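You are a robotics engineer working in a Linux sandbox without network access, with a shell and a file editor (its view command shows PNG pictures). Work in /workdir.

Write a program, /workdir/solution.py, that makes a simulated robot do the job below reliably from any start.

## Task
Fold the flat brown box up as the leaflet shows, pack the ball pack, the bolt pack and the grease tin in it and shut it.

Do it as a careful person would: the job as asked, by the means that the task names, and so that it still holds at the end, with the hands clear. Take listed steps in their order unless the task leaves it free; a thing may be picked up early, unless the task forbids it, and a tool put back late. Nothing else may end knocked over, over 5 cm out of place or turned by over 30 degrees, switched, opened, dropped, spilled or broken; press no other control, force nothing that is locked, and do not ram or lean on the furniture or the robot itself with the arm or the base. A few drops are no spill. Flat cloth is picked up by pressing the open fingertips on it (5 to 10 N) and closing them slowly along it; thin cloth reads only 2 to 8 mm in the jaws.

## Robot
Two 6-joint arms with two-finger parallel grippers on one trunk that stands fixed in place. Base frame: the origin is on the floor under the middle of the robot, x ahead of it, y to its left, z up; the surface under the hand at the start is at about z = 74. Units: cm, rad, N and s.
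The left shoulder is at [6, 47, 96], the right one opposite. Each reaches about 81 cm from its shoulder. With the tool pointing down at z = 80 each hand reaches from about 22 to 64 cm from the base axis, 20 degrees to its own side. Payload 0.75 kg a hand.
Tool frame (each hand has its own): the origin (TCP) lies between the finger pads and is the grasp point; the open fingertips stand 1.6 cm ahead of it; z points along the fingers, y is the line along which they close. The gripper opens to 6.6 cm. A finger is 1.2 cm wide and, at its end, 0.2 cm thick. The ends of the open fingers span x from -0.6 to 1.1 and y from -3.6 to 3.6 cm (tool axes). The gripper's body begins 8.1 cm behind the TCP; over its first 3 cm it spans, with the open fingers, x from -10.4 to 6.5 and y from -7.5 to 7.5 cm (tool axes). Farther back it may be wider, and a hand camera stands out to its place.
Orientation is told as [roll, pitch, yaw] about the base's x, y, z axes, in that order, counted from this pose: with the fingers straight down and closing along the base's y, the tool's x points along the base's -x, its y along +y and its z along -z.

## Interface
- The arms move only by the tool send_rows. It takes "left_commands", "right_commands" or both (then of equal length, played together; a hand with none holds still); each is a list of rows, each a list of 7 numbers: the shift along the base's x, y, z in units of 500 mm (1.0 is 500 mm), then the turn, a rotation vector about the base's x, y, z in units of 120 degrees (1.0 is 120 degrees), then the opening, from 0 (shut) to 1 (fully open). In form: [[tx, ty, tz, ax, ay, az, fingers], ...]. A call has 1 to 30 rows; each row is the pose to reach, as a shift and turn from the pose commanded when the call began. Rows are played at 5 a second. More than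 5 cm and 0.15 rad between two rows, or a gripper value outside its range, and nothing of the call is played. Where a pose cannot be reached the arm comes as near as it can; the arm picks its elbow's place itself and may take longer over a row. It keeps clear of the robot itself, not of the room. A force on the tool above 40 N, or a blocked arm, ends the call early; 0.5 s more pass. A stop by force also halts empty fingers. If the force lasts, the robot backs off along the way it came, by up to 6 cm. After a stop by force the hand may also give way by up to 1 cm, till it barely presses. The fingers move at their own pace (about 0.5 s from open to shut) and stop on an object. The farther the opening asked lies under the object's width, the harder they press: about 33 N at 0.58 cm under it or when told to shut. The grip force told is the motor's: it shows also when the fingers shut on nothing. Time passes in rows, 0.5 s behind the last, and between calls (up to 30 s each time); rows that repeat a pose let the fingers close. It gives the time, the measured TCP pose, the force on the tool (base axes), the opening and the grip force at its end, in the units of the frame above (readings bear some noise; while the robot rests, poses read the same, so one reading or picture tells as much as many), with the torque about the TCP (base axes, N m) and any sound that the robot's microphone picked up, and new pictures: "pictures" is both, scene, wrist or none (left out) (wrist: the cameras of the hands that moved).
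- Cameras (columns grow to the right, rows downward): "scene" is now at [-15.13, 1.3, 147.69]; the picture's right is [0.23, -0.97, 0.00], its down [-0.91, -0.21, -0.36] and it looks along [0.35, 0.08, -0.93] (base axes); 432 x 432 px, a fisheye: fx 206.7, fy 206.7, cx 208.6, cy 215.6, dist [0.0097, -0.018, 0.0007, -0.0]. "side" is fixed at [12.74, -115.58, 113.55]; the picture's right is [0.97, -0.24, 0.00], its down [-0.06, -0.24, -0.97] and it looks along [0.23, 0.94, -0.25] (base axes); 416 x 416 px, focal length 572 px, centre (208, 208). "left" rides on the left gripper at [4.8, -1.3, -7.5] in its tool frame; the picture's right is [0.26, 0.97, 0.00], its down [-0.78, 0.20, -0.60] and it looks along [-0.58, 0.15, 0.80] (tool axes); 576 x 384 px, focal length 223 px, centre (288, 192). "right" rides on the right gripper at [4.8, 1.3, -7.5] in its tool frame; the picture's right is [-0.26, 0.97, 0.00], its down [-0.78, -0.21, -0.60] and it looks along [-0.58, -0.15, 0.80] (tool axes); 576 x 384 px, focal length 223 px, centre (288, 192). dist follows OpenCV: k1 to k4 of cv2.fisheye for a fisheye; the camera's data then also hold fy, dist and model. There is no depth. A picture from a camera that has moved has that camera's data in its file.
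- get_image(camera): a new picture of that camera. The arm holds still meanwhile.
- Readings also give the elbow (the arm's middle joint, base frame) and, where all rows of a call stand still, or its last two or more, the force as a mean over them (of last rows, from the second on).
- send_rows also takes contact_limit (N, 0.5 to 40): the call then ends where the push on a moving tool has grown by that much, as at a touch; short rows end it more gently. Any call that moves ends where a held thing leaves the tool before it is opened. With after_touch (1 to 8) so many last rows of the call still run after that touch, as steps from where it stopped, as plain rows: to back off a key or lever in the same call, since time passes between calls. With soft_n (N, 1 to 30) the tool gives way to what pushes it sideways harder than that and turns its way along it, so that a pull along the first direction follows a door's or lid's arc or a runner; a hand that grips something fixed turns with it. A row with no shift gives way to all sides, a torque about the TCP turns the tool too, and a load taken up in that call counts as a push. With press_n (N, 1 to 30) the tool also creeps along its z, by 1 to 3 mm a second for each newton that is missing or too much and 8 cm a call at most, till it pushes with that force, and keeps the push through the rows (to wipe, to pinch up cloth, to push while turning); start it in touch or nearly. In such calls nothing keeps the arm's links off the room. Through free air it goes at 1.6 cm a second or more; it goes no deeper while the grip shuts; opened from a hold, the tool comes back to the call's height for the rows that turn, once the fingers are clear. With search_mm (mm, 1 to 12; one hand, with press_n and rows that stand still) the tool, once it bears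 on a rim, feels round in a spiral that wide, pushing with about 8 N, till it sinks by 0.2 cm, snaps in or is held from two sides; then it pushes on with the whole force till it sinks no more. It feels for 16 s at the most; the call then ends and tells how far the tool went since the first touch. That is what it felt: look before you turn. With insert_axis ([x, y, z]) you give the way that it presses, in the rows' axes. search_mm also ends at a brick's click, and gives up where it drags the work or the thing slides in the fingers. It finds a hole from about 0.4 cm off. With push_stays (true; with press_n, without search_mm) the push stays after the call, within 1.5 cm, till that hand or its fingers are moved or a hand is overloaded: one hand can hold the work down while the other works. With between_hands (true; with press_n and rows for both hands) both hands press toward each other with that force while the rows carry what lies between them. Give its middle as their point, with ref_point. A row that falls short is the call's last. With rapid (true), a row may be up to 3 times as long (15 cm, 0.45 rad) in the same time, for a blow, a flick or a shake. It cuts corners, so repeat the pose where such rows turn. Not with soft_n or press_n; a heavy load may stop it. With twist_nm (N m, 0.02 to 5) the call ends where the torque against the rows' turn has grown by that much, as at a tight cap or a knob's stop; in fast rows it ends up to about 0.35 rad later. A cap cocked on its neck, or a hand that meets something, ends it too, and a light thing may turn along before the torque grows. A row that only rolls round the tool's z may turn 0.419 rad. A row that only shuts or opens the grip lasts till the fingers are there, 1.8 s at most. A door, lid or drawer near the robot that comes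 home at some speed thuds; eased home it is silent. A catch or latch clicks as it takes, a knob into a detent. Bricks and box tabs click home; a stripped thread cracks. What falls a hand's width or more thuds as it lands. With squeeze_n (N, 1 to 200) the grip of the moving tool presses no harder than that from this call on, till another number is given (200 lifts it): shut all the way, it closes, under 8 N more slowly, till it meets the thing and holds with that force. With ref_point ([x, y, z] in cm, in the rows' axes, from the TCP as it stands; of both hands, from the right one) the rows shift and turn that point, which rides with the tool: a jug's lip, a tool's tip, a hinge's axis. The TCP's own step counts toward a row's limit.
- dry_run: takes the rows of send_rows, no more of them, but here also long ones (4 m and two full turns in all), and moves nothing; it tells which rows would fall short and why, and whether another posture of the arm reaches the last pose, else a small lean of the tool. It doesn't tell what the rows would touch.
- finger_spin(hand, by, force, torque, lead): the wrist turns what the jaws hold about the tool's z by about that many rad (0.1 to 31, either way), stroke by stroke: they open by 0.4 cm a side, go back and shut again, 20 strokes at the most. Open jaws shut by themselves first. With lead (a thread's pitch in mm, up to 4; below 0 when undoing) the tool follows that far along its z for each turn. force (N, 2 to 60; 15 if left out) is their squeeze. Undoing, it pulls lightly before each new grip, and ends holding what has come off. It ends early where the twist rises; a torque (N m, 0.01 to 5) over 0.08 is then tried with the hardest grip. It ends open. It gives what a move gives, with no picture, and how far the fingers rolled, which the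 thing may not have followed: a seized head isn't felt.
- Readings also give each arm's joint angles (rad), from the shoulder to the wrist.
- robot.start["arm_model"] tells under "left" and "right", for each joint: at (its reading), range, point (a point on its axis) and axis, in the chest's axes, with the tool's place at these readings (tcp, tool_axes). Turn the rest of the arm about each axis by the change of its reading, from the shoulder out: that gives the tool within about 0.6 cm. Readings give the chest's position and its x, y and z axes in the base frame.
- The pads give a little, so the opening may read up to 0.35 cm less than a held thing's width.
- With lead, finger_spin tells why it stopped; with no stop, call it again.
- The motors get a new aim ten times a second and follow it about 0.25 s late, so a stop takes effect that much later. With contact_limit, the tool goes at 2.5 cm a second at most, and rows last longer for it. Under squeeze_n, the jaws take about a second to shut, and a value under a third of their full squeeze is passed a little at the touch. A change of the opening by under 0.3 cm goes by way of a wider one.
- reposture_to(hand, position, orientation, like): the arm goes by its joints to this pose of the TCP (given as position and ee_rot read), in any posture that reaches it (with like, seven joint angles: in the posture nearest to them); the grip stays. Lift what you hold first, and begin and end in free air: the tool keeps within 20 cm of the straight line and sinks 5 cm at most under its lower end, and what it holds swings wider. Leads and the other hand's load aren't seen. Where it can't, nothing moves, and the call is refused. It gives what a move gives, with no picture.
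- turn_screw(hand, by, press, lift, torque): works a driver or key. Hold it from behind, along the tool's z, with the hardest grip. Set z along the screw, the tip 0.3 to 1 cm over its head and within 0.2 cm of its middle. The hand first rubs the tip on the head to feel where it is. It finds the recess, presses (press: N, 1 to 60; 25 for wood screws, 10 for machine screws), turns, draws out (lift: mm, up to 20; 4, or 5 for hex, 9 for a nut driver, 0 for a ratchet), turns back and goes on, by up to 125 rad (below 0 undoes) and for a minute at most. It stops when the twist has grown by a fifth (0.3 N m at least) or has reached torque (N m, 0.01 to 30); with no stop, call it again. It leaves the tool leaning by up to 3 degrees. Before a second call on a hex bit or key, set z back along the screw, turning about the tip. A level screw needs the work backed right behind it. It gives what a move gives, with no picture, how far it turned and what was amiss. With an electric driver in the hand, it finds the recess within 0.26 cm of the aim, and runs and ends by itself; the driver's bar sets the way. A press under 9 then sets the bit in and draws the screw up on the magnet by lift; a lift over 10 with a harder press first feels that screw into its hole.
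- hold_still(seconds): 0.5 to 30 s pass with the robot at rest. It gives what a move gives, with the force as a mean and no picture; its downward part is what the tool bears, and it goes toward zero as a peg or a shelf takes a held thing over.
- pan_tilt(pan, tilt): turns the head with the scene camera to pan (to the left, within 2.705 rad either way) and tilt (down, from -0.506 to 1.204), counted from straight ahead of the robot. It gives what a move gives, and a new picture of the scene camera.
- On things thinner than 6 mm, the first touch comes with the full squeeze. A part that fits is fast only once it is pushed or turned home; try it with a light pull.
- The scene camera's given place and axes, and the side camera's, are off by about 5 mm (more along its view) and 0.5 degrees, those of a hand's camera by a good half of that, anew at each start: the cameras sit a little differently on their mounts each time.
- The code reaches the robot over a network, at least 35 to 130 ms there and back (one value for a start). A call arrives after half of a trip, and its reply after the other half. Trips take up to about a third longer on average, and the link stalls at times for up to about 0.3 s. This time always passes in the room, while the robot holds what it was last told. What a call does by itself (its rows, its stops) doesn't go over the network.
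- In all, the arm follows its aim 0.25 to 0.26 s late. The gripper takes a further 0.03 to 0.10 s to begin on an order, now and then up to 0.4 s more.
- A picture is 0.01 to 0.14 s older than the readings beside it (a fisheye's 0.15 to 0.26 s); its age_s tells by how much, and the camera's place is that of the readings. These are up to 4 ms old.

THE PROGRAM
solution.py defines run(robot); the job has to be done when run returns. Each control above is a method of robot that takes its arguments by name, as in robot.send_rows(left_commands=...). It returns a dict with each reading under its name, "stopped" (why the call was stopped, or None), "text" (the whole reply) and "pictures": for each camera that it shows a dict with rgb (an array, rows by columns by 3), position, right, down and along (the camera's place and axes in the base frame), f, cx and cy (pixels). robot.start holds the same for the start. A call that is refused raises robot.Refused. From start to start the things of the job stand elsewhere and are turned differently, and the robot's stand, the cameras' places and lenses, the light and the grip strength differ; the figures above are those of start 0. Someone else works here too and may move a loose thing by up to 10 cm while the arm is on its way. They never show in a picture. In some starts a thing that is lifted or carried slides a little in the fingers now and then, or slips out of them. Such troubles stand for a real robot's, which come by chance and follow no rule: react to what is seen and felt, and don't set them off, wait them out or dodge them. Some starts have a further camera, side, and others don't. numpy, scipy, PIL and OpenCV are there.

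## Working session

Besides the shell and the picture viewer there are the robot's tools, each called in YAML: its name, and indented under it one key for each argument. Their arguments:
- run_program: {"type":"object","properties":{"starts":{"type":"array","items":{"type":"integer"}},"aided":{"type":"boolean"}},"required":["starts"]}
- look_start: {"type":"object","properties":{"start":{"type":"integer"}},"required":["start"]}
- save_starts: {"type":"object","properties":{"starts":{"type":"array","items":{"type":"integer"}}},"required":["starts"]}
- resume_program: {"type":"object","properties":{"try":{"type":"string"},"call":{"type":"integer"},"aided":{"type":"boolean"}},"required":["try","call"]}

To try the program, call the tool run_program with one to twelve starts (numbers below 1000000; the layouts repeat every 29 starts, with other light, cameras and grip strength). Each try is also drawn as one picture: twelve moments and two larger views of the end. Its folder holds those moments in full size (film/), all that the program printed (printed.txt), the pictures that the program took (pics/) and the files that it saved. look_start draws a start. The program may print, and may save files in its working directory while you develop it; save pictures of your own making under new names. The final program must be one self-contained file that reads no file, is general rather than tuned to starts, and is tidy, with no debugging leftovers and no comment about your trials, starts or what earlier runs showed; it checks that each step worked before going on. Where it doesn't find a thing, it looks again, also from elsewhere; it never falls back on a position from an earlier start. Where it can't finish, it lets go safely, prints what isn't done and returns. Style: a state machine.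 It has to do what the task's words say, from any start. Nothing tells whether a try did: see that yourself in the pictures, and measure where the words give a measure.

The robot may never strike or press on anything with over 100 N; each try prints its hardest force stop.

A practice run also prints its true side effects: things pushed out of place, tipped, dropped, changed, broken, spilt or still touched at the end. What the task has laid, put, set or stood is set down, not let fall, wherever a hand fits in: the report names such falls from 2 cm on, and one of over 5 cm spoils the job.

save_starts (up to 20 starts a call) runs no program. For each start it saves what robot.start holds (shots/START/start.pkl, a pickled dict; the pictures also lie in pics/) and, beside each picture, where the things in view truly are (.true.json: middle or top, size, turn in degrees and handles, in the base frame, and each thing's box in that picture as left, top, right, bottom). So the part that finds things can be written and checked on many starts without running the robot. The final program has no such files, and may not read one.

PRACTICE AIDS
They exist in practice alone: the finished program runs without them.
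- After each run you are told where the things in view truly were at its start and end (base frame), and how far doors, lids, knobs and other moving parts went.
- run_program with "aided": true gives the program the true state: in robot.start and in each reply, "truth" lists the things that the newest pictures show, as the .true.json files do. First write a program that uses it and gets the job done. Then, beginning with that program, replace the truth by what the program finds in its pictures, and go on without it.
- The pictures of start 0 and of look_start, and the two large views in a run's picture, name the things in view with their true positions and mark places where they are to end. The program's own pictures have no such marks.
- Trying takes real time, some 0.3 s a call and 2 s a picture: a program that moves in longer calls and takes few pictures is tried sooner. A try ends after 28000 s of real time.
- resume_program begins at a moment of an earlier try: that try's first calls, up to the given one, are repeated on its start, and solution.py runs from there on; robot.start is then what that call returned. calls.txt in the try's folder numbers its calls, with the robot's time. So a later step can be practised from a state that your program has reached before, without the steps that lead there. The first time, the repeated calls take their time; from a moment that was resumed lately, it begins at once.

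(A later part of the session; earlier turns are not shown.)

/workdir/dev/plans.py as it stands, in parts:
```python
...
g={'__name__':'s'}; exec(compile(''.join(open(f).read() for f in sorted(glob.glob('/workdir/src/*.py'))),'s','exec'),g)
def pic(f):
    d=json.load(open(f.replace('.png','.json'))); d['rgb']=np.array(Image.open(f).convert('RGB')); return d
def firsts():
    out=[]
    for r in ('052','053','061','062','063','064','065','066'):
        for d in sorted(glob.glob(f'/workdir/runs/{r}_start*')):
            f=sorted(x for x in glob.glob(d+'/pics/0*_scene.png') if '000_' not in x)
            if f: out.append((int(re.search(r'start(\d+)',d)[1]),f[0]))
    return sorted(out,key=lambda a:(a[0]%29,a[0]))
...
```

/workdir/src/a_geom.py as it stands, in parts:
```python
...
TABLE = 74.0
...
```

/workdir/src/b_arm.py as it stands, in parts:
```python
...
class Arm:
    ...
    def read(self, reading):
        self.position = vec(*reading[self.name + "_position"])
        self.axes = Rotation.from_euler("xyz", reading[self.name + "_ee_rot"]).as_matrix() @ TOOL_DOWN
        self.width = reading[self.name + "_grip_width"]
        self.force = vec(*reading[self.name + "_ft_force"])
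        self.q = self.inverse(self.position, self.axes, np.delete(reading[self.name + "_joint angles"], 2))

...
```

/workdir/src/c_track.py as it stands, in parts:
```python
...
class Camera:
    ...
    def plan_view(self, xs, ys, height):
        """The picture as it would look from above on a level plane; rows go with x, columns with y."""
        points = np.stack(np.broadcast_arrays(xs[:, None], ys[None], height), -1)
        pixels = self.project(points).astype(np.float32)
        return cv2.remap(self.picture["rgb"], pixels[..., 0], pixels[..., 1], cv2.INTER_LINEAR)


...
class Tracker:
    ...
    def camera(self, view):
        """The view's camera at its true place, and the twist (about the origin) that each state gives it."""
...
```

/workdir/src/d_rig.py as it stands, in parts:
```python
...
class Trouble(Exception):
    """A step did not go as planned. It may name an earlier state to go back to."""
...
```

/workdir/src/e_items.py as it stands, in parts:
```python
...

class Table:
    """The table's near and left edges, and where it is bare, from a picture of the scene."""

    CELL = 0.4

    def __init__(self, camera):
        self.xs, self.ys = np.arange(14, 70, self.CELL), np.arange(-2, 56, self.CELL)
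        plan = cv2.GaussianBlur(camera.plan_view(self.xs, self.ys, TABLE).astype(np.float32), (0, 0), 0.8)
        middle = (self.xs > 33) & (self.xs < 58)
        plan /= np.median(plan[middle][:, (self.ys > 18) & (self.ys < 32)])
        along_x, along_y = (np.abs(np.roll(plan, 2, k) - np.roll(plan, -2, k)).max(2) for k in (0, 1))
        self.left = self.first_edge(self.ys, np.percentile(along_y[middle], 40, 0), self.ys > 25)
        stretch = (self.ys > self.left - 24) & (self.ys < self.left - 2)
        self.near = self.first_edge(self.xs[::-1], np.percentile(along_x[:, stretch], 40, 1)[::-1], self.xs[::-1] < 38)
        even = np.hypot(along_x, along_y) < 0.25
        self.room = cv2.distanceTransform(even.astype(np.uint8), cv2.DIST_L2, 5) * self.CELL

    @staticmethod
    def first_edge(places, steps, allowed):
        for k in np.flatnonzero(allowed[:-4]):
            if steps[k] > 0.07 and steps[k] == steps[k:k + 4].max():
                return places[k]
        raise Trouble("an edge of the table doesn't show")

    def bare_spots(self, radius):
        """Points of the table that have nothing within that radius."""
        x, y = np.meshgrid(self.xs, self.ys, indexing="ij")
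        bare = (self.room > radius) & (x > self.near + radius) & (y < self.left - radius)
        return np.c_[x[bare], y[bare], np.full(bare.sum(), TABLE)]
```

run_program:
  starts: [24]
  aided: true

```text
start 24: the program ran to its end; ended at 4 s after 7 calls; force stops 0; side effects: none; picture: runs/064_start24/film.png
truly, at the start (base frame, cm): flat brown box middle [29.1, -10.4, 74.1], turned 178.0 degrees; ball pack middle [37.6, 21.3, 75.0], turned -36.0 degrees; flat brown box inside top [29.1, -10.6, 74.3], turned 178.0 degrees; bolt pack middle [28.4, 16.9, 75.0], turned 145.0 degrees; grease tin middle [48.0, 25.9, 75.0], turned -176.0 degrees; flat brown box left side middle [40.4, -10.9, 74.1], turned to -0.0 degrees (shut 90.0, open 0.0); flat brown box left front ear middle [40.8, -0.1, 74.1], turned to -0.0 degrees (shut 90.0, open 0.0); flat brown box front wall middle [29.5, 0.4, 74.1], turned to -0.0 degrees (shut 90.0, open 0.0); flat brown box wall top middle [29.6, 3.4, 74.1], turned to -0.0 degrees (shut 90.0, open 0.0); flat brown box inner wall middle [29.7, 6.3, 74.1], turned to -0.0 degrees (shut 90.0, open 0.0); flat brown box left back ear middle [39.9, -21.6, 74.1], turned to 0.0 degrees (shut 90.0, open 0.0); leaflet middle [59.7, -14.0, 87.3], turned -90.0 degrees; flat brown box back wall middle [28.6, -21.3, 74.1], turned to -0.0 degrees (shut 90.0, open 0.0); glue stick middle [65.0, 16.0, 78.8], turned -90.0 degrees; flat brown box lid middle [28.2, -31.5, 74.1], turned to 0.0 degrees (shut 90.0, open 0.0); flat brown box left lid wing middle [38.4, -32.3, 74.1], turned to 0.0 degrees (shut 90.0, open 0.0)
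truly, at the end (base frame, cm): flat brown box middle [29.1, -10.4, 74.1], turned 178.0 degrees; ball pack middle [37.6, 21.3, 75.0], turned -36.0 degrees; flat brown box inside top [29.1, -10.6, 74.3], turned 178.0 degrees; bolt pack middle [28.4, 16.9, 75.0], turned 145.0 degrees; grease tin middle [48.0, 25.9, 75.0], turned -176.0 degrees; flat brown box left side middle [40.4, -10.9, 74.1], turned to -0.0 degrees (shut 90.0, open 0.0); flat brown box back wall middle [28.6, -21.3, 74.1], turned to -0.0 degrees (shut 90.0, open 0.0); flat brown box left back ear middle [39.9, -21.6, 74.1], turned to 0.0 degrees (shut 90.0, open 0.0); flat brown box front wall middle [29.5, 0.4, 74.1], turned to -0.0 degrees (shut 90.0, open 0.0); flat brown box left front ear middle [40.8, -0.1, 74.1], turned to -0.0 degrees (shut 90.0, open 0.0); flat brown box right side middle [17.8, -10.0, 74.1], turned to -0.0 degrees (shut 90.0, open 0.0); flat brown box right back ear middle [17.3, -20.7, 74.1], turned to 0.0 degrees (shut 90.0, open 0.0); flat brown box lid middle [28.2, -31.5, 74.1], turned to 0.0 degrees (shut 90.0, open 0.0); flat brown box left lid wing middle [38.4, -32.3, 74.1], turned to 0.0 degrees (shut 90.0, open 0.0); flat brown box wall top middle [29.6, 3.4, 74.1], turned to -0.0 degrees (shut 90.0, open 0.0); leaflet middle [59.7, -14.0, 87.3], turned -90.0 degrees
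truly, parts that move: flat brown box left side turns from 90 (shut) to 0 (open) degrees: -0 at the start, -0 to -0 on the way, -0 at the end; flat brown box left front ear turns from 90 (shut) to 0 (open) degrees: -0 at the start, -0 to -0 on the way, -0 at the end; flat brown box front wall turns from 90 (shut) to 0 (open) degrees: -0 at the start, -0 to -0 on the way, -0 at the end; flat brown box wall top turns from 90 (shut) to 0 (open) degrees: -0 at the start, -0 to -0 on the way, -0 at the end; flat brown box inner wall turns from 90 (shut) to 0 (open) degrees: -0 at the start, -0 to -0 on the way, -0 at the end; flat brown box left back ear turns from 90 (shut) to 0 (open) degrees: 0 at the start, 0 to 0 on the way, 0 at the end; flat brown box back wall turns from 90 (shut) to 0 (open) degrees: -0 at the start, -0 to -0 on the way, -0 at the end; flat brown box lid turns from 90 (shut) to 0 (open) degrees: 0 at the start, 0 to 0 on the way, 0 at the end
0 -12 -7 [(1, 25.5), (5, 23.5), (9, 21.5), (13, 19.5)] right hand would fall short: row 7, 8, 9, 10, 11, 12, 13 (row 7: the arm would meet the robot's body; short by 0.6 cm and 0.0 rad; no clear posture reaches the last pose from here; it does with the tool turned by [-0.017, 0.506, 0.105] rad about the base axes)
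0 -12 -4 [(1, 25.5), (5, 23.5), (9, 21.5), (13, 19.5)] right hand would fall short: row 8, 9, 10, 11, 12, 13 (row 8: the arm would meet the robot's body; short by 0.6 cm and 0.0 rad; no clear posture reaches the last pose from here; it does with the tool turned by [0.0, 0.506, 0.105] rad about the base axes)
0 -12 0 [(1, 25.5), (5, 23.5), (9, 21.5), (13, 19.5)] right hand would fall short: row 9, 10, 11, 12, 13 (row 9: the arm would meet the robot's body; short by 0.4 cm and 0.0 rad; no clear posture reaches the last pose from here; it does with the tool turned by [0.0, 0.262, 0.052] rad about the base axes)
-8 -12 -7 [(1, 25.5), (5, 23.5), (9, 21.5), (13, 19.5)] right hand would fall short: row 6, 7, 8, 9, 10, 11, 12, 13 (row 6: the arm would meet the robot's body; short by 0.6 cm and 0.0 rad; no clear posture reaches the last pose from here; it does with the tool turned by [0.052, 0.506, 0.105] rad about the base axes)
0 0 -7 [(1, 25.5), (5, 23.5), (9, 21.5), (13, 19.5)] right hand would fall short: row 7, 8, 9, 10, 11, 12, 13 (row 7: the arm would meet the robot's body; short by 0.6 cm and 0.0 rad; no clear posture reaches the last pose from here; it does with the tool turned by [0.0, 0.524, 0.0] rad about the base axes)
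0 -25 -7 [(1, 25.5), (5, 23.5), (9, 21.5), (13, 19.5)] right hand would fall short: row 7, 8, 9, 10, 11, 12, 13 (row 7: the arm would meet the robot's body; short by 0.6 cm and 0.0 rad; no clear posture reaches the last pose from here; it does with the tool turned by [-0.035, 0.471, 0.227] rad about the base axes)
```

```bash
cd /workdir; python3 - <<'EOF'
p='src/e_items.py'; s=open(p).read()
i=s.index('class Table:')
s=s[:i]+'''class Table:
    """From a picture of the scene: the table's near and left edges, the leaflet's foot, and where the table is bare."""

    CELL = 0.4

    def __init__(self, camera):
        xs, ys = np.arange(14, 76, self.CELL), np.arange(-50, 56, self.CELL)
        self.points = np.stack(np.broadcast_arrays(xs[:, None], ys[None], TABLE), -1)
        plan = cv2.GaussianBlur(camera.plan_view(xs, ys, TABLE).astype(np.float32), (0, 0), 0.8)
        middle = (xs > 33) & (xs < 58)
        plan /= np.median(plan[middle][:, (ys > 15) & (ys < 27)])
        along_x, along_y = (np.roll(plan, -2, k) - np.roll(plan, 2, k) for k in (0, 1))
        self.left = self.first_edge(ys, np.percentile(np.abs(along_y[middle]).max(2), 40, 0), ys > 22, 0.07)
        brightening = np.clip(along_x.min(2) / 0.15, 0, 1) * (ys < self.left)
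        lengths = self.CELL * brightening.sum(1)
        self.near = self.first_edge(xs[::-1], lengths[::-1], xs[::-1] < 38, 26)
        self.leaflet = self.first_edge(xs, brightening[:, (ys > -25) & (ys < -5)].mean(1), xs > self.near + 20, 0.5)
        self.lengths,self.b=lengths,brightening[:, (ys > -25) & (ys < -5)].mean(1); self.xs=xs
        self.cluttered = np.hypot(np.abs(along_x).max(2), np.abs(along_y).max(2)) > 0.25
        self.cluttered &= (xs[:, None] > self.near + 1.5) & (ys < self.left - 1.5)

    @staticmethod
    def first_edge(places, strengths, allowed, enough):
        for k in np.flatnonzero(allowed[:-4]):
            if strengths[k] > enough:
                weights = np.clip(strengths[k:k + 6] - enough, 0, None)
                return weights @ places[k:k + 6] / weights.sum()
        raise Trouble("the table's edges and the leaflet don't all show")
'''
open(p,'w').write(s)
EOF
cat > dev/tab.py <<'EOF'
import sys; sys.path.insert(0,'/workdir/dev')
from plans import *
NL={0:(25,39),1:(25,39),2:(25,44),3:(25,44),4:(20,34),5:(20,34),6:(20,39),7:(30,39),8:(20,34),9:(20,49),10:(25,34),11:(25,39),12:(25,39),13:(30,44),14:(20,34),15:(20,34),16:(20,34),17:(30,44),18:(30,44),19:(20,34),20:(30,29),21:(25,34),22:(30,39),23:(20,34),24:(15,39),25:(20,44),26:(20,34),27:(25,29),28:(20,44)}
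for n,f in firsts():
    N,L=NL[n%29]
    try: t=g['Table'](g['Camera'](pic(f)))
    except Exception as e: print(n,e); continue
    xs=t.xs
    print('%2d %3d dn %4.1f dl %4.1f df %4.1f'%(n%29,n,t.near-max(N,22),t.left-L,t.leaflet-N-35),'| near len %.0f false %.0f'%(t.lengths[abs(xs-t.near)<1].max(),t.lengths[(xs>t.near+2)&(xs<38)].max()),'| foot %.2f false %.2f'%(t.b[abs(xs-t.leaflet)<1].max(),t.b[(xs>t.near+20)&(xs<t.leaflet-2)].max()))
EOF
python3 dev/tab.py
```

```text
 0   0 dn  0.2 dl -1.4 df  0.1 | near len 61 false 9 | foot 1.00 false 0.04
 1   1 dn  1.4 dl -0.7 df  2.3 | near len 62 false 11 | foot 1.00 false 0.04
 1  30 dn -0.1 dl -0.0 df  0.3 | near len 63 false 12 | foot 0.97 false 0.03
 2   2 dn  0.3 dl  0.4 df  0.0 | near len 94 false 11 | foot 0.90 false 0.14
 2  31 dn -0.0 dl -0.7 df -0.1 | near len 94 false 9 | foot 1.00 false 0.11
 3   3 dn -0.1 dl -0.6 df  0.3 | near len 78 false 11 | foot 1.00 false 0.06
 3  32 dn -0.4 dl -0.1 df -0.1 | near len 78 false 10 | foot 0.95 false 0.06
 4   4 dn  0.1 dl  0.4 df  1.5 | near len 79 false 11 | foot 1.00 false 0.08
 4  33 dn  0.3 dl -0.6 df  1.7 | near len 79 false 13 | foot 0.98 false 0.14
 5   5 dn  0.4 dl -0.1 df  1.0 | near len 80 false 14 | foot 0.97 false 0.13
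 5  63 dn  0.4 dl -0.4 df  0.7 | near len 77 false 12 | foot 0.93 false 0.12
 6   6 dn  0.8 dl  0.2 df  1.7 | near len 82 false 8 | foot 1.00 false 0.06
 7   7 dn  1.2 dl  0.5 df  2.1 | near len 90 false 10 | foot 0.85 false 0.21
 8   8 dn -0.4 dl  0.3 df -0.1 | near len 77 false 14 | foot 0.89 false 0.12
 9   9 dn -0.2 dl -0.5 df -0.5 | near len 95 false 11 | foot 0.87 false 0.05
 9  38 dn  1.1 dl -0.2 df  1.1 | near len 99 false 12 | foot 0.98 false 0.06
10  10 dn  0.8 dl -0.2 df  1.8 | near len 73 false 10 | foot 1.00 false 0.20
10  39 dn -0.7 dl -0.5 df -0.1 | near len 78 false 9 | foot 0.85 false 0.17
11  11 dn  0.8 dl  0.6 df  1.5 | near len 90 false 8 | foot 1.00 false 0.08
12  12 dn  1.2 dl  0.8 df  2.5 | near len 90 false 9 | foot 1.00 false 0.11
12  41 dn  1.2 dl  0.3 df  3.0 | near len 90 false 8 | foot 0.97 false 0.17
13  13 dn  0.4 dl -0.1 df  0.7 | near len 93 false 9 | foot 0.94 false 0.07
14  14 dn  1.0 dl  0.8 df  2.2 | near len 84 false 12 | foot 0.99 false 0.06
14  43 dn  0.9 dl  0.1 df  1.9 | near len 83 false 11 | foot 1.00 false 0.04
14  72 dn  0.2 dl  0.1 df  0.4 | near len 82 false 13 | foot 0.99 false 0.06
15  15 dn  0.0 dl  0.5 df -0.6 | near len 80 false 11 | foot 0.96 false 0.17
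16  16 dn  0.4 dl  0.5 df  1.7 | near len 82 false 10 | foot 1.00 false 0.05
16  45 dn -0.0 dl  1.4 df  1.2 | near len 84 false 10 | foot 1.00 false 0.06
17  17 dn -0.8 dl -1.7 df -1.0 | near len 67 false 7 | foot 0.97 false 0.16
17  46 dn  0.2 dl -0.1 df  0.1 | near len 70 false 6 | foot 0.99 false 0.15
18  18 dn -0.6 dl -1.0 df -1.0 | near len 93 false 8 | foot 1.00 false 0.18
18  47 dn  0.9 dl -0.1 df  1.3 | near len 94 false 8 | foot 0.88 false 0.09
18  76 dn  1.2 dl  0.7 df  2.1 | near len 95 false 7 | foot 0.67 false 0.08
19  19 dn  0.6 dl -0.5 df  1.2 | near len 77 false 14 | foot 0.91 false 0.08
19  48 dn  0.3 dl  0.0 df  0.7 | near len 78 false 15 | foot 0.81 false 0.11
20  20 dn  0.2 dl -0.2 df  1.5 | near len 56 false 4 | foot 1.00 false 0.05
21  21 dn  1.1 dl  0.6 df  2.4 | near len 82 false 8 | foot 0.99 false 0.04
22  22 dn -0.6 dl  0.9 df -1.2 | near len 90 false 2 | foot 0.88 false 0.17
23  23 dn  0.1 dl  0.4 df  0.9 | near len 84 false 10 | foot 1.00 false 0.11
24  24 dn  0.7 dl  0.5 df  1.1 | near len 80 false 10 | foot 0.99 false 0.00
25  25 dn  1.9 dl  0.8 df  2.5 | near len 95 false 12 | foot 1.00 false 0.06
26  26 dn -0.3 dl  0.1 df  0.1 | near len 80 false 11 | foot 0.98 false 0.16
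27  27 dn -0.3 dl -0.7 df  0.4 | near len 77 false 10 | foot 1.00 false 0.11
28  28 dn  0.4 dl -0.0 df  0.3 | near len 94 false 13 | foot 0.82 false 0.04
```

```bash
cd /workdir && wc -l src/* && cat src/e_items.py
```

```text
  158 src/a_geom.py
  144 src/b_arm.py
  345 src/c_track.py
  117 src/d_rig.py
   81 src/e_items.py
  686 src/f_job.py
   56 src/g_run.py
 1587 total
# ---------------------------------------------------------------- seeing the table and the things to pack

ITEM_HEIGHT, GRIP_HEIGHT = 2.0, 0.6
WITHIN_REACH = ((20, 65), (-7, 47))  # of the left hand, in x and y


class Item:
    """A thing to pack: its top is a rim of one colour round a white label."""

    def __init__(self, name, tint, size, label, berth):
        self.name, self.tint, self.size, self.label, self.berth = name, tint, vec(*size), vec(*label), vec(*berth, CARD)
        self.round = size[0] == size[1]
        self.centre, self.yaw, self.fell = None, 0.0, False

    def template(self, cell, yaw):
        """Weights that reward colour on the rim and punish it on the label and round the thing."""
        steps = np.arange(-int(5 / cell), int(5 / cell) + 1) * cell
        local = np.stack(np.meshgrid(steps, steps, indexing="ij"), -1) @ turn(Z, yaw)[:2, :2]

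        def beyond(size):
            return np.linalg.norm(local, axis=-1) - size[0] / 2 if self.round else (np.abs(local) - size / 2).max(-1)

        label, body = beyond(self.label), beyond(self.size)
        parts = ((label > 0) & (body < 0), 1), ((label < 0) & (label > -1), -1), ((body > 1.0) & (body < 2.0), -0.9)
        return sum(weight * part / part.sum() for part, weight in parts).astype(np.float32)

    def find(self, camera, near=None, floor=0.0):
        """Searches the table or the box's floor, near a point or all over. Returns whether the thing shows there."""
        bounds, cell, enough = (WITHIN_REACH, 0.15, 0.26) if near is None else (near[:2, None] + (-6, 6), 0.1, 0.2)
        xs, ys = (np.arange(low - 5, high + 5, cell) for low, high in bounds)
        plan = camera.plan_view(xs, ys, TABLE + floor + ITEM_HEIGHT).astype(np.float32)
        logs = np.log(plan + 25)
        table = (plan.max(2) > 70) & (brownness(plan) < 0.3)
        if table.any():
            logs -= np.median(logs[table], 0)
        colour = np.clip(self.tint(*np.moveaxis(logs, 2, 0)), 0, None) * (plan.max(2) > 35)
        evidence = np.tanh(colour / 0.25).astype(np.float32)
        best = enough
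        for yaw in [0] if self.round else np.arange(-90, 90, 4):
            template = self.template(cell, yaw)
            _, score, _, (column, row) = cv2.minMaxLoc(cv2.matchTemplate(evidence, template, cv2.TM_CCORR))
            if score > best:
                best, self.yaw = score, float(yaw)
                self.centre = vec(xs[row + len(template) // 2], ys[column + len(template) // 2], TABLE + floor)
        return best > enough


def things_to_pack():
    return [Item("ball pack", lambda r, g, b: np.minimum(b - g, (b - r) / 2), (5.4, 3.8), (4.65, 3.1), (-3.0, 2.7)),
            Item("bolt pack", lambda r, g, b: g - np.maximum(r, b), (5.6, 3.4), (4.85, 2.75), (3.1, 2.7)),
            Item("grease tin", lambda r, g, b: (r - g - 1.5 * np.abs(g - b)) / 2, (5.4, 5.4), (3.8, 3.8), (0, -3.5))]


class Table:
    """From a picture of the scene: the table's near and left edges, the leaflet's foot, and where the table is bare."""

    CELL = 0.4

    def __init__(self, camera):
        xs, ys = np.arange(14, 76, self.CELL), np.arange(-50, 56, self.CELL)
        self.points = np.stack(np.broadcast_arrays(xs[:, None], ys[None], TABLE), -1)
        plan = cv2.GaussianBlur(camera.plan_view(xs, ys, TABLE).astype(np.float32), (0, 0), 0.8)
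        middle = (xs > 33) & (xs < 58)
        plan /= np.median(plan[middle][:, (ys > 15) & (ys < 27)])
        along_x, along_y = (np.roll(plan, -2, k) - np.roll(plan, 2, k) for k in (0, 1))
        self.left = self.first_edge(ys, np.percentile(np.abs(along_y[middle]).max(2), 40, 0), ys > 22, 0.07)
        brightening = np.clip(along_x.min(2) / 0.15, 0, 1) * (ys < self.left)
        lengths = self.CELL * brightening.sum(1)
        self.near = self.first_edge(xs[::-1], lengths[::-1], xs[::-1] < 38, 26)
        self.leaflet = self.first_edge(xs, brightening[:, (ys > -25) & (ys < -5)].mean(1), xs > self.near + 20, 0.5)
        self.lengths,self.b=lengths,brightening[:, (ys > -25) & (ys < -5)].mean(1); self.xs=xs
        self.cluttered = np.hypot(np.abs(along_x).max(2), np.abs(along_y).max(2)) > 0.25
        self.cluttered &= (xs[:, None] > self.near + 1.5) & (ys < self.left - 1.5)

    @staticmethod
    def first_edge(places, strengths, allowed, enough):
        for k in np.flatnonzero(allowed[:-4]):
            if strengths[k] > enough:
                weights = np.clip(strengths[k:k + 6] - enough, 0, None)
                return weights @ places[k:k + 6] / weights.sum()
        raise Trouble("the table's edges and the leaflet don't all show")
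```

```bash
cd /workdir && sed -n 1,420p src/f_job.py
```

```text
# ---------------------------------------------------------------- the job

TIP_CORNER = 0.52  # from the middle of a fingertip to its corner
TUCK = 4.28  # depth of the wings and the flap
DOUBLE_WALL = 0.92  # the most that the jaws read on the front wall when its tabs stand over their slots
WINGS, ROLLED = ("far wing", "near wing"), ("front wall", "wall top", "inner wall")
ON_FRONT_WALL, ON_FLOOR = (0, 10.5, 25), (0, 2, 15)  # where the left hand presses to slide the card, and its lean
OVER_THINGS, OVER_WALL = 2.8, 7.3  # how high things are carried
SHUT_PLACE = (37.5, -4, 0)  # where both hands reach round the box to shut it
LID_STANDS = [{"back wall": back, "lid": lid, **dict.fromkeys(WINGS, 88 if lid > 40 else 60)}
              for back, lid in ((40, 3), (45, 17), (60, 22), (85, 25), (90, 50), (90, 62), (90, 75), (90, 90))]
LOOKOUTS = ((42, 28, -90), (42, 15, -90), (30, 22, 0), (44, 22, 0), (36, 36, -90), (50, 30, -45), (36, 5, -45))
HOLD = 22  # N with which one hand pins the card while the other folds it


def finger(point, rotation, outward, width=OPEN):
    """Where the middle of the tips must be for the outward finger's lowest corner to lie at this point."""
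    across = rotation[:, 1] * np.sign(rotation[:, 1] @ outward)
    return point - across * width / 2 + Z * TIP_CORNER * abs(rotation[2, 0])


def other(hand):
    return HANDS[hand == "left"]


class Hinge:
    """A panel, the place on its crease where a hand works, and how that hand is held."""

    def __init__(self, rig, hand, point, out, width, rotation, jaws=OPEN):
        self.rig, self.hand, self.point, self.out, self.width = rig, hand, vec(*point, 0), out, width
        self.rotation, self.jaws = rotation, jaws

    def with_hand(self, rotation, jaws=OPEN):
        return Hinge(self.rig, self.hand, self.point[:2], self.out, self.width, rotation, jaws)

    def at(self, reach, height, inward=0, down=0):
        """The outer finger, so far out from the crease and so high, pushing inward and down."""
        tip = finger(self.point + reach * self.out + height * Z, self.rotation, self.out, self.jaws)
        return self.rig.at(tip, self.rotation, self.jaws, -inward * self.out - down * Z)

    def arc(self, degrees, radius, squeeze=0, lift=0, drop=0):
        """The outer finger on the panel at that angle, pushing toward the crease and round it."""
        (reach, height), (cos, sin) = polar(radius, degrees), polar(1, degrees)
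        return self.at(reach, height - drop, squeeze * cos + lift * sin, squeeze * sin - lift * cos)

    def angle(self):
        """How far round the crease the outer finger has come."""
        offset = self.rig.tip(self.hand) - finger(self.point + CARD / 2 * Z, self.rotation, self.out, self.jaws)
        return np.degrees(np.arctan2(offset[2], offset @ self.out))


class Job:
    """The actions of the state machine."""

    def __init__(self, robot):
        self.robot, self.rig = robot, Rig(robot)
        self.box, self.arms = self.rig.box, self.rig.arms
        self.items, self.table, self.carried = things_to_pack(), None, None

    # -------------------------------------------------------- finding things

    def park(self):
        """Takes both hands out of the head's view."""
        self.rig.move({hand: [Goal(vec(36, 34 * arm.side - 4, 96), hand_axes(-45 * arm.side), OPEN)]
                       for hand, arm in self.arms.items()}, rest=1, free=True)

    def search(self, turns, stands=({},)):
        """Searches for the box with the head's camera, from one direction after another."""
        self.park()
        for pan, tilt in ((-0.1, 1.0), (-0.4, 0.8), (0.2, 1.2)):
            scene = View("scene", self.robot.pan_tilt(pan=pan, tilt=tilt)["pictures"]["scene"], self.arms)
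            if self.box.search(scene, turns, stands):
                return scene
        raise Trouble("the box doesn't show")

    def survey(self):
        """Finds the flat box and the table's edges, and learns how the hands' cameras sit."""
        rig, scene, unknown = self.rig, self.search(np.arange(-180, 180, 4)), set(HANDS)
        for n, (left, right) in enumerate((((-2, 17, 16), (0, -16, 16)), ((-3, 11, 8), (5, -12, 8)))):
            rig.move({"left": [rig.at(left, hand_axes(-90 * n, 10 + 15 * n))],
                      "right": [rig.at(right, hand_axes(-90 * n, -15 * n))]}, rest=1, free=True)
            for hand in HANDS:
                view = rig.view(hand)
                if hand in unknown and self.box.find_mount(view):
                    unknown.remove(hand)
                require(self.box.update(view) >= 0, "the box isn't where it was")
        self.table = Table(self.box.camera(scene)[0])

    def find_again(self):
        """Finds the half-folded box after a trouble, and sees how its lid stands."""
        raised = self.box.angle("back wall") > 20
        self.search(np.arange(-60, 61, 4), LID_STANDS if raised else [{}])
        offsets = {"left": (-2, 17, 20 if raised else 15), "right": (0, -18, 24 if raised else 15)}
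        self.rig.move({hand: [Goal(self.box.origin + offsets[hand], hand_axes(0, 20 * arm.side), OPEN)]
                       for hand, arm in self.arms.items()}, rest=1, free=True)
        self.rig.look(*HANDS)

    def let_go(self):
        """Puts back what is being carried, and draws both hands out and up."""
        if self.carried and self.arms["left"].width > 2.5:
            with suppress(Trouble):
                self.carry(self.carried, self.carried.centre, self.arms["left"].present().rotation)
        self.carried = None
        for hand, arm in self.arms.items():
            start, width = arm.present(), min(arm.width + 2, OPEN)
            drawn = start.tip - 3 * start.rotation[:, 2] + Z
            raised = vec(*drawn[:2], max(drawn[2], TABLE + 9))
            clear = vec(drawn[0] - 2, drawn[1] + 4 * arm.side, max(drawn[2], TABLE + 16))
            opening = [(start.tip, start.width)] * 2 + [(start.tip, width)] * 3
            for path in (opening, [(drawn, width), (raised, width)], [(clear, width)]):
                with suppress(Trouble):
                    self.rig.move({hand: [Goal(tip, start.rotation, jaws) for tip, jaws in path]},
                                  rest=1, free=len(path) == 1, squeeze_n=200)

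    def find_items(self, items):
        """Looks over the table from one place after another till all of them have shown."""
        missing = list(items)
        for x, y, yaw in LOOKOUTS:
            self.rig.move({"left": [Goal(vec(x, y, TABLE + 21), hand_axes(yaw, 15 * (y < 10)), 0)]}, rest=1, free=True)
            camera = self.box.camera(self.rig.view("left"))[0]
            missing = [item for item in missing if not item.find(camera)]
            if not missing:
                return
        raise Trouble(f"the {missing[0].name} doesn't show")

    # -------------------------------------------------------- moving the things to pack

    def grip_for(self, item):
        """The left hand's yaw and lean for a thing, and whether it then grips the long way."""
        options = []
        for yaw in np.arange(-90, 1, 15) if item.round else (item.yaw + 125 + vec(0, 90)) % 180 - 125:
            lengthwise = not item.round and abs((yaw - item.yaw + 45) % 180 - 45) > 45
            for lean in range(0, 40, 5):
                reach = self.arms["left"].reach(item.centre, item_axes(yaw, lean))
                cost = 20 * max(reach - 57.5, 0) + lean + 30 * lengthwise + abs(yaw + 90) / 50
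                options.append((cost, yaw, lean, lengthwise))
        return min(options)[1:]

    def pick(self, item):
        """Grips a thing where it shows from close above. Returns the hand's lean, and if it grips the long way."""
        rig, arm = self.rig, self.arms["left"]
        for _ in range(5):
            aimed, (yaw, lean, lengthwise) = item.centre, self.grip_for(item)
            rotation = item_axes(yaw, lean)
            rig.move({"left": [Goal(aimed + height * Z, rotation, OPEN) for height in (9, 4.5)]}, rest=1, free=True)
            if not item.find(self.box.camera(rig.view("left"))[0], aimed):
                self.find_items([item])
                continue
            twist = 0 if item.round else (item.yaw - yaw + 90 * lengthwise + 90) % 180 - 90
            if np.linalg.norm(item.centre - aimed) > 1 or abs(twist) > 12:
                continue
            rotation = item_axes(yaw + twist, lean)
            descent = [Goal(item.centre + height * Z, rotation, OPEN) for height in (2.8, GRIP_HEIGHT)]
            rig.move({"left": descent}, step=0.6, rest=1)
            if arm.true_tip()[0][2] < TABLE + 1.4:
                rig.grip("left", 0)
                if abs(arm.width - item.size[int(not lengthwise)] + 0.15) < 0.5:
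                    self.carried = item
                    return lean, lengthwise
                rig.grip("left", OPEN)
            rig.rise("left", 5)
        raise Trouble(f"the {item.name} couldn't be gripped")

    def carry(self, item, place, rotation):
        """Takes what the left hand grips to that place, no higher than need be, and sets it down."""
        rig, arm = self.rig, self.arms["left"]
        start, end, held = arm.present(), Goal(place + GRIP_HEIGHT * Z, rotation, 0), arm.width
        count = int(np.linalg.norm(end.tip - start.tip) / 1.8)
        path = [start.toward(end, part) for part in np.linspace(0, 1, count + 2)]
        for goal in path:
            beside_box = (np.abs((goal.tip - self.box.origin) @ self.box.axes)[:2] - (SIDE_X, END_Y)).max()
            goal.tip[2] = TABLE + GRIP_HEIGHT + np.clip(OVER_WALL + 5 - beside_box, OVER_THINGS, OVER_WALL)
        item.fell = True
        over_place = Goal(end.tip + OVER_THINGS * Z, rotation, 0)
        rig.move({"left": path + [path[-1], over_place]}, step=2.6, rest=1, free=True, laden=True)
        rig.grip("left", 0)
        require(abs(arm.width - held) < 1, f"the {item.name} slipped")
        descent = [Goal(end.tip + above * Z, rotation, 0, -down * Z) for above, down in ((1, 0), (0, 0), (0, 3))]
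        rig.move({"left": descent}, step=0.5, rest=1)
        rig.grip("left", min(held + 1.4, OPEN))
        rig.rise("left", path[-1].tip[2] - end.tip[2] + 2.5)
        item.centre, item.fell, self.carried = place, False, None

    def set_aside(self, item):
        """Moves a thing to the nearest bare spot that is clear of the card and easy to reach."""
        spots = self.table.bare_spots(4.2)
        require(len(spots), "the table has no bare spot")
        lean, lengthwise = self.pick(item)
        gaps = np.min([np.linalg.norm(spots - near.centre, axis=1) for near in self.items if near is not item], 0)
        faults = np.maximum([INNER_END + 8 - spots[:, 1], 8.5 - gaps, spots[:, 0] - 54], 0).sum(0)
        best = (np.linalg.norm(spots - item.centre, axis=1) + 20 * faults).argmin()
        self.carry(item, spots[best], item_axes(0 if lengthwise else -90, lean))
        item.yaw = 90.0

    def make_room(self):
        """Moves those of the things to pack that lie where the card will slide."""
        for _ in range(4):
            self.find_items(self.items)
            in_way = [item for item in self.items
                      if item.centre[1] < INNER_END + 6.5 and item.centre[0] < self.work_place()[0] + 19]
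            if not in_way:
                return
            for item in sorted(in_way, key=lambda item: -item.centre[1]):
                self.set_aside(item)
        raise Trouble("the things to pack are still in the way")

    def lies_within(self, item, x=SIDE_X - 1, y=END_Y - 1):
        """Whether a thing lies that close to the middle of the box's floor."""
        return (np.abs((item.centre - self.box.origin) @ self.box.axes) < (x, y, 1)).all()

    def pack(self, item):
        """Puts a thing in its berth. One that fell into the box is set down anew if the hand fits round it."""
        for _ in range(4):
            self.find_items([item])
            yaw, lean, lengthwise = self.grip_for(item)
            if self.lies_within(item):
                if not (item.fell and self.lies_within(item, 3.7, 4.5) and abs(yaw + 90) < 25):
                    return
                item.fell = False
            elif lengthwise or lean > 15:
                self.set_aside(item)
                continue
            self.rig.look("left", "scene")
            lean, lengthwise = self.pick(item)
            place = item.centre if lengthwise or lean > 20 else self.box.origin + self.box.axes @ item.berth
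            self.carry(item, place, self.box.axes @ item_axes(-90 * (not lengthwise), lean))
            if item.find(self.box.camera(self.rig.view("left"))[0], place, CARD) and self.lies_within(item):
                return
        raise Trouble(f"the {item.name} isn't in the box")

    # -------------------------------------------------------- holding and sliding the card

    def work_place(self, reach=SIDE_X + WALL, y=-5.5):
        """Where the card's near edge, so far from the box's middle, lies well on the table or well over its edge."""
        return vec(reach + (25.75 if self.table.near > 27.2 else max(25.75, self.table.near + 2.1)), y, TABLE)

    def bearing(self, hand, down, sideways=(0, 0, 0)):
        """The hand stays where it is and pushes so."""
        goal = self.arms[hand].present()
        return Goal(goal.tip, goal.rotation, goal.width, self.box.axes @ sideways - down * Z)

    def pin(self, spots, force):
        """Pins the card to the table with both open fingertips of each hand; a spot is x, y and the hand's lean."""
        def over(x, y, lean, height, part):
            touching = CARD + TIP_CORNER * abs(np.sin(np.radians(lean)))
            return self.rig.at((x, y, touching + height), hand_axes(-90, lean), OPEN, -part * force * Z)

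        def paths(*stages):
            return {hand: [over(*spot, *stage) for stage in stages] for hand, spot in spots.items()}

        self.rig.move(paths((8.5, 0), (1.5, 0)), rest=1, free=True)
        self.rig.look(*spots)
        self.rig.move(paths((0.7, 0), (0, 0), (0, 0.4), (0, 1)), step=0.8)

    def slide(self, left, place):
        """Slides the card under both hands till it lies square at that place; the left presses at that spot."""
        rig = self.rig
        for slack in (1.4, 1, 1, 1.4, 2):
            offset, yaw = place - self.box.origin, np.degrees(self.box.x[2])
            if (np.abs([*offset[:2], yaw]) < slack * vec(0.7, 1.3, 3)).all():
                return
            self.pin({"left": left, "right": (0, -20, -10)}, 8)
            origin, paths = self.box.origin, {}
            for hand, arm in self.arms.items():
                start, turns = arm.present(), [turn(Z, -k / 4 * yaw) for k in range(5)]
                tips = [origin + k / 4 * offset + rotation @ (start.tip - origin) for k, rotation in enumerate(turns)]
                drag = start.push + 2.5 * unit(tips[-1] - tips[0])
                paths[hand] = [Goal(tip, rotation @ start.rotation, OPEN, drag) for tip, rotation in zip(tips, turns)]
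            rig.move(paths, step=1.2, rest=1)
            self.box.x[Tracker.PLACE] = *place[:2], 0
            rig.rise(*HANDS, 8)
            rig.look(*HANDS, "scene", moved=True)
        raise Trouble("the box doesn't slide into place")

    # -------------------------------------------------------- folding

    def pry(self, hinge, squeeze, drop):
        """Presses a fingertip on the table against a panel's edge and lifts. Returns how far it ends off its arc."""
        rig, hand, holder, edge = self.rig, hinge.hand, other(hinge.hand), hinge.width
        rig.move({hand: [hinge.at(edge + 0.8, 3), hinge.at(edge + 0.6, 1.2)]}, step=1.5, rest=1, free=True)
        rig.look(hand)
        landing = [hinge.at(edge + 0.55, height, 0, down) for height, down in ((0.3, 0), (0, 2), (0, 5))]
        pressing = [hinge.at(edge + gap, 0, inward, down)
                    for gap, inward, down in ((0.5, 4, 4), (0, 5, 4), (0, squeeze, 5), (0, squeeze + 1, 3))]
        plain, braced = self.bearing(holder, HOLD), self.bearing(holder, HOLD, 0.5 * squeeze * hinge.out)
        rig.move({hand: landing + pressing, holder: [plain] * 5 + [braced]}, step=0.6)
        lifting = [hinge.arc(degrees, edge, squeeze, min(degrees / 2, 2 + degrees / 8), drop * min(degrees / 14, 1))
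                   for degrees in range(0, 35, 2)]
        rig.move({hand: lifting})
        arm = self.arms[hand]
        return np.linalg.norm(arm.true_tip()[0] - arm.goal.tip)

    def lift_edge(self, crease, hinge):
        """Pries a flat panel up a little, lets it settle, then gets the fingertip under it and lifts it halfway."""
        rig, hand, edge, holder, ajar = self.rig, hinge.hand, hinge.width, other(hinge.hand), False
        for _ in range(7):
            standing = self.box.angle(crease) > 24
            miss = self.pry(hinge, *((8, 0.6) if ajar or standing else (13, 0)))
            held = standing or miss < 1.15
            if not held and miss < 2.7:
                held = self.box.favours({crease: 42}, {crease: 2}, rig.view(hand)) > 0.45
            if standing or held and ajar:
                onward = [hinge.arc(degrees, edge, squeeze, 4, 0.7) for degrees, squeeze in ((43, 5), (58, 2))]
                rig.move({hand: onward, holder: [self.bearing(holder, HOLD)]}, step=0.6)
                return
            away = [hinge.arc(33, edge, 4, 2), hinge.at(edge + 0.8, 3.5)]
            rig.move({hand: away, holder: [self.bearing(holder, HOLD)]}, step=0.8)
            if ajar := held:
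                self.box.expect(crease, 9, 4)
            else:
                rig.move({hand: [hinge.at(edge + 1.5, 9)]}, rest=1, free=True)
                self.gauge(hand, {crease: 48})
        raise Trouble(f"the {crease} can't be pried up")

    def press_over(self, hinge, peak, leave):
        """Pushes a lifted panel on to the peak angle, holds it there to take its set, and eases it back."""
        rig, hand, holder, radius = self.rig, hinge.hand, other(hinge.hand), hinge.width - 1.2
        angles, force, short = np.linspace(75, peak, 6), peak / 22, []
        pushing = [hinge.arc(degrees, radius, 0, degrees / 22, -CARD) for degrees in angles]
        rig.move({hand: pushing, holder: [self.bearing(holder, HOLD)]}, step=1.2, rest=1)
        while sum(degrees < 2.5 for degrees in short) < 7 and len(short) < 16:
            short.append(peak - hinge.angle())
            force = np.clip(force + np.clip(0.45 * short[-1], -3, 4), 0, 22)
            rig.move({hand: [hinge.arc(peak, radius, 0, force, -CARD)]}, rest=4)
        easing = [hinge.arc(degrees, radius, drop=-CARD) for degrees in angles[-2::-1]]
        rig.move({hand: easing + leave}, step=1.5, rest=1, free=True)

    def gauge(self, hand, folded):
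        """Measures in a hand's picture how far some creases have come on their way to these angles."""
        view = self.rig.view(hand)
        best, *others = [{crease: part * degrees for crease, degrees in folded.items()} for part in (0.1, 0.4, 0.7, 1)]
        for stand in others:
            if self.box.favours(stand, best, view) > 0.5:
                best = stand
        for crease, degrees in best.items():
            self.box.expect(crease, degrees, 7)
        self.box.loosen(0.3, 1)
        self.box.update(view)

    def confirm(self, hand, crease, degrees, others=()):
        """Checks in a hand's picture that a crease stays at about that angle."""
        self.gauge(hand, {crease: degrees, **dict(others)})
        require(self.box.angle(crease) > degrees - 10, f"the {crease} isn't up")

    def raise_side(self, s):
        """Folds a side wall so far over that it springs back to square; s is 1 for the far, -1 for the near one."""
        side = END_NAMES[s] + " side"
        self.slide(ON_FRONT_WALL, self.work_place())
        hinge = Hinge(self.rig, "right", (s * SIDE_X, -5.5), s * X, WALL, hand_axes(-90, -16 - 4 * s, 7 * s))
        self.rig.move({"right": [self.rig.at((4 * s, -14, 9), hinge.rotation), hinge.at(WALL + 0.8, 8)]})
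        self.pin({"left": (-2.5 * s, 0.2, 33)}, HOLD)
        self.lift_edge(side, hinge)
        self.press_over(hinge, 152, [hinge.at(2, 4), hinge.at(4, 9)])
        self.confirm("right", side, 89, {f"{END_NAMES[s]} {end} ear": -20 for end in ("front", "back")})
        self.rig.rise("left", 8)

    def fold_ear(self, hand, s):
        """Pinches an ear from above and turns it well past square about its crease."""
        rig, end = self.rig, self.arms[hand].side
        side, ear = END_NAMES[s] + " side", END_NAMES[s] + (" front ear" if end > 0 else " back ear")

        def on_ear(wall, fold, width, height=3.4):
            tilt, swing = turn(Y, s * (90 - wall)), turn(Z, s * end * fold)
            return rig.at(vec(s * SIDE_X, end * SIDE_Y, CARD / 2) + tilt @ swing @ vec(0, end * 3.6, height),
                          tilt @ swing @ hand_axes(-90 * s * end), width)

        if self.box.angle(ear) > 75:
            return
        rig.move({hand: [on_ear(self.box.angle(side), -8, 5.5, height) for height in (9, 6.5)]}, rest=1, free=True)
        rig.look(hand)
        wall, fold = self.box.angle(side), max(self.box.angle(ear), -8)
        rig.move({hand: [on_ear(wall, fold, 5.5)]}, step=1.2, rest=1, free=True)
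        rig.grip(hand, 0)
        require(self.arms[hand].width > 0.1, f"the {ear} wasn't caught")
        rig.move({hand: [on_ear(wall + part * (87 - wall), fold + part * (145 - fold), 0)
                         for part in np.linspace(0.1, 1, 10)]}, rest=1)
        self.box.expect(ear, 40, 20)
        rig.wait(7)
        require(self.arms[hand].width > 0.1, f"the {ear} slipped")
        rig.move({hand: [on_ear(87 + part * (wall - 87), 145 - 60 * part, 0) for part in np.linspace(0.2, 1, 5)]})
        rig.grip(hand, 2.5)
        rig.move({hand: [on_ear(wall, 85, 2.5, 9)]}, rest=1, free=True)
        self.box.expect(ear, 84, 5)

    def fold_back_ears(self):
        self.pin({"left": (0, 16, 25)}, 12)
        for s in (-1, 1):
            self.fold_ear("right", s)
        self.rig.rise("left", 8)
        self.rig.move({"right": [self.rig.at((0, -20, 10), hand_axes(-90, -10))]})

    def fold_front_ears(self):
        self.slide(ON_FRONT_WALL, vec(37.5, 1, TABLE))
        self.pin({"right": (0, -16, -10)}, 12)
        for s in (1, -1):
            self.fold_ear("left", s)
        self.rig.look("left")
        self.rig.rise("right", 9)

    def raise_front(self):
        """Pries up the inner wall, which opens a way under the front wall, and stands that against the ears."""
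        rig = self.rig
        inner = Hinge(rig, "left", (0, 13.8), Y, INNER_END - 13.8, hand_axes(0, 10))
        front = Hinge(rig, "left", (0, END_Y), Y, WALL, hand_axes(0, 25))
        rig.move({"left": [rig.at((0, 14, 10), inner.rotation), inner.at(inner.width + 0.8, 8)]})
        self.pin({"right": (0, -3.3, -15)}, HOLD)
        self.lift_edge("wall top", inner)
        under = [front.at(7, 2), front.at(5.3, 0.6, 2), front.arc(14, 4.5, 1, 3, 0.3)]
        rig.move({"left": under + [front.arc(degrees, 4.3, 0, 4) for degrees in (30, 45, 60, 75, 86)]}, step=1, rest=1)
        rig.wait(8)
        rig.move({"left": [front.arc(65, 4.3), front.at(5.5, 3.5), front.at(5.5, 11)]}, step=1.5, rest=1, free=True)
        self.confirm("left", "front wall", 50, {"wall top": 6, "inner wall": 15})

    def roll_over(self):
        """One finger turns the inner wall over the ears while the other backs the front wall.

        It presses close to the creases at first, or the inner one would take the bend that the outer one needs.
        """
        rig, box = self.rig, self.box
```

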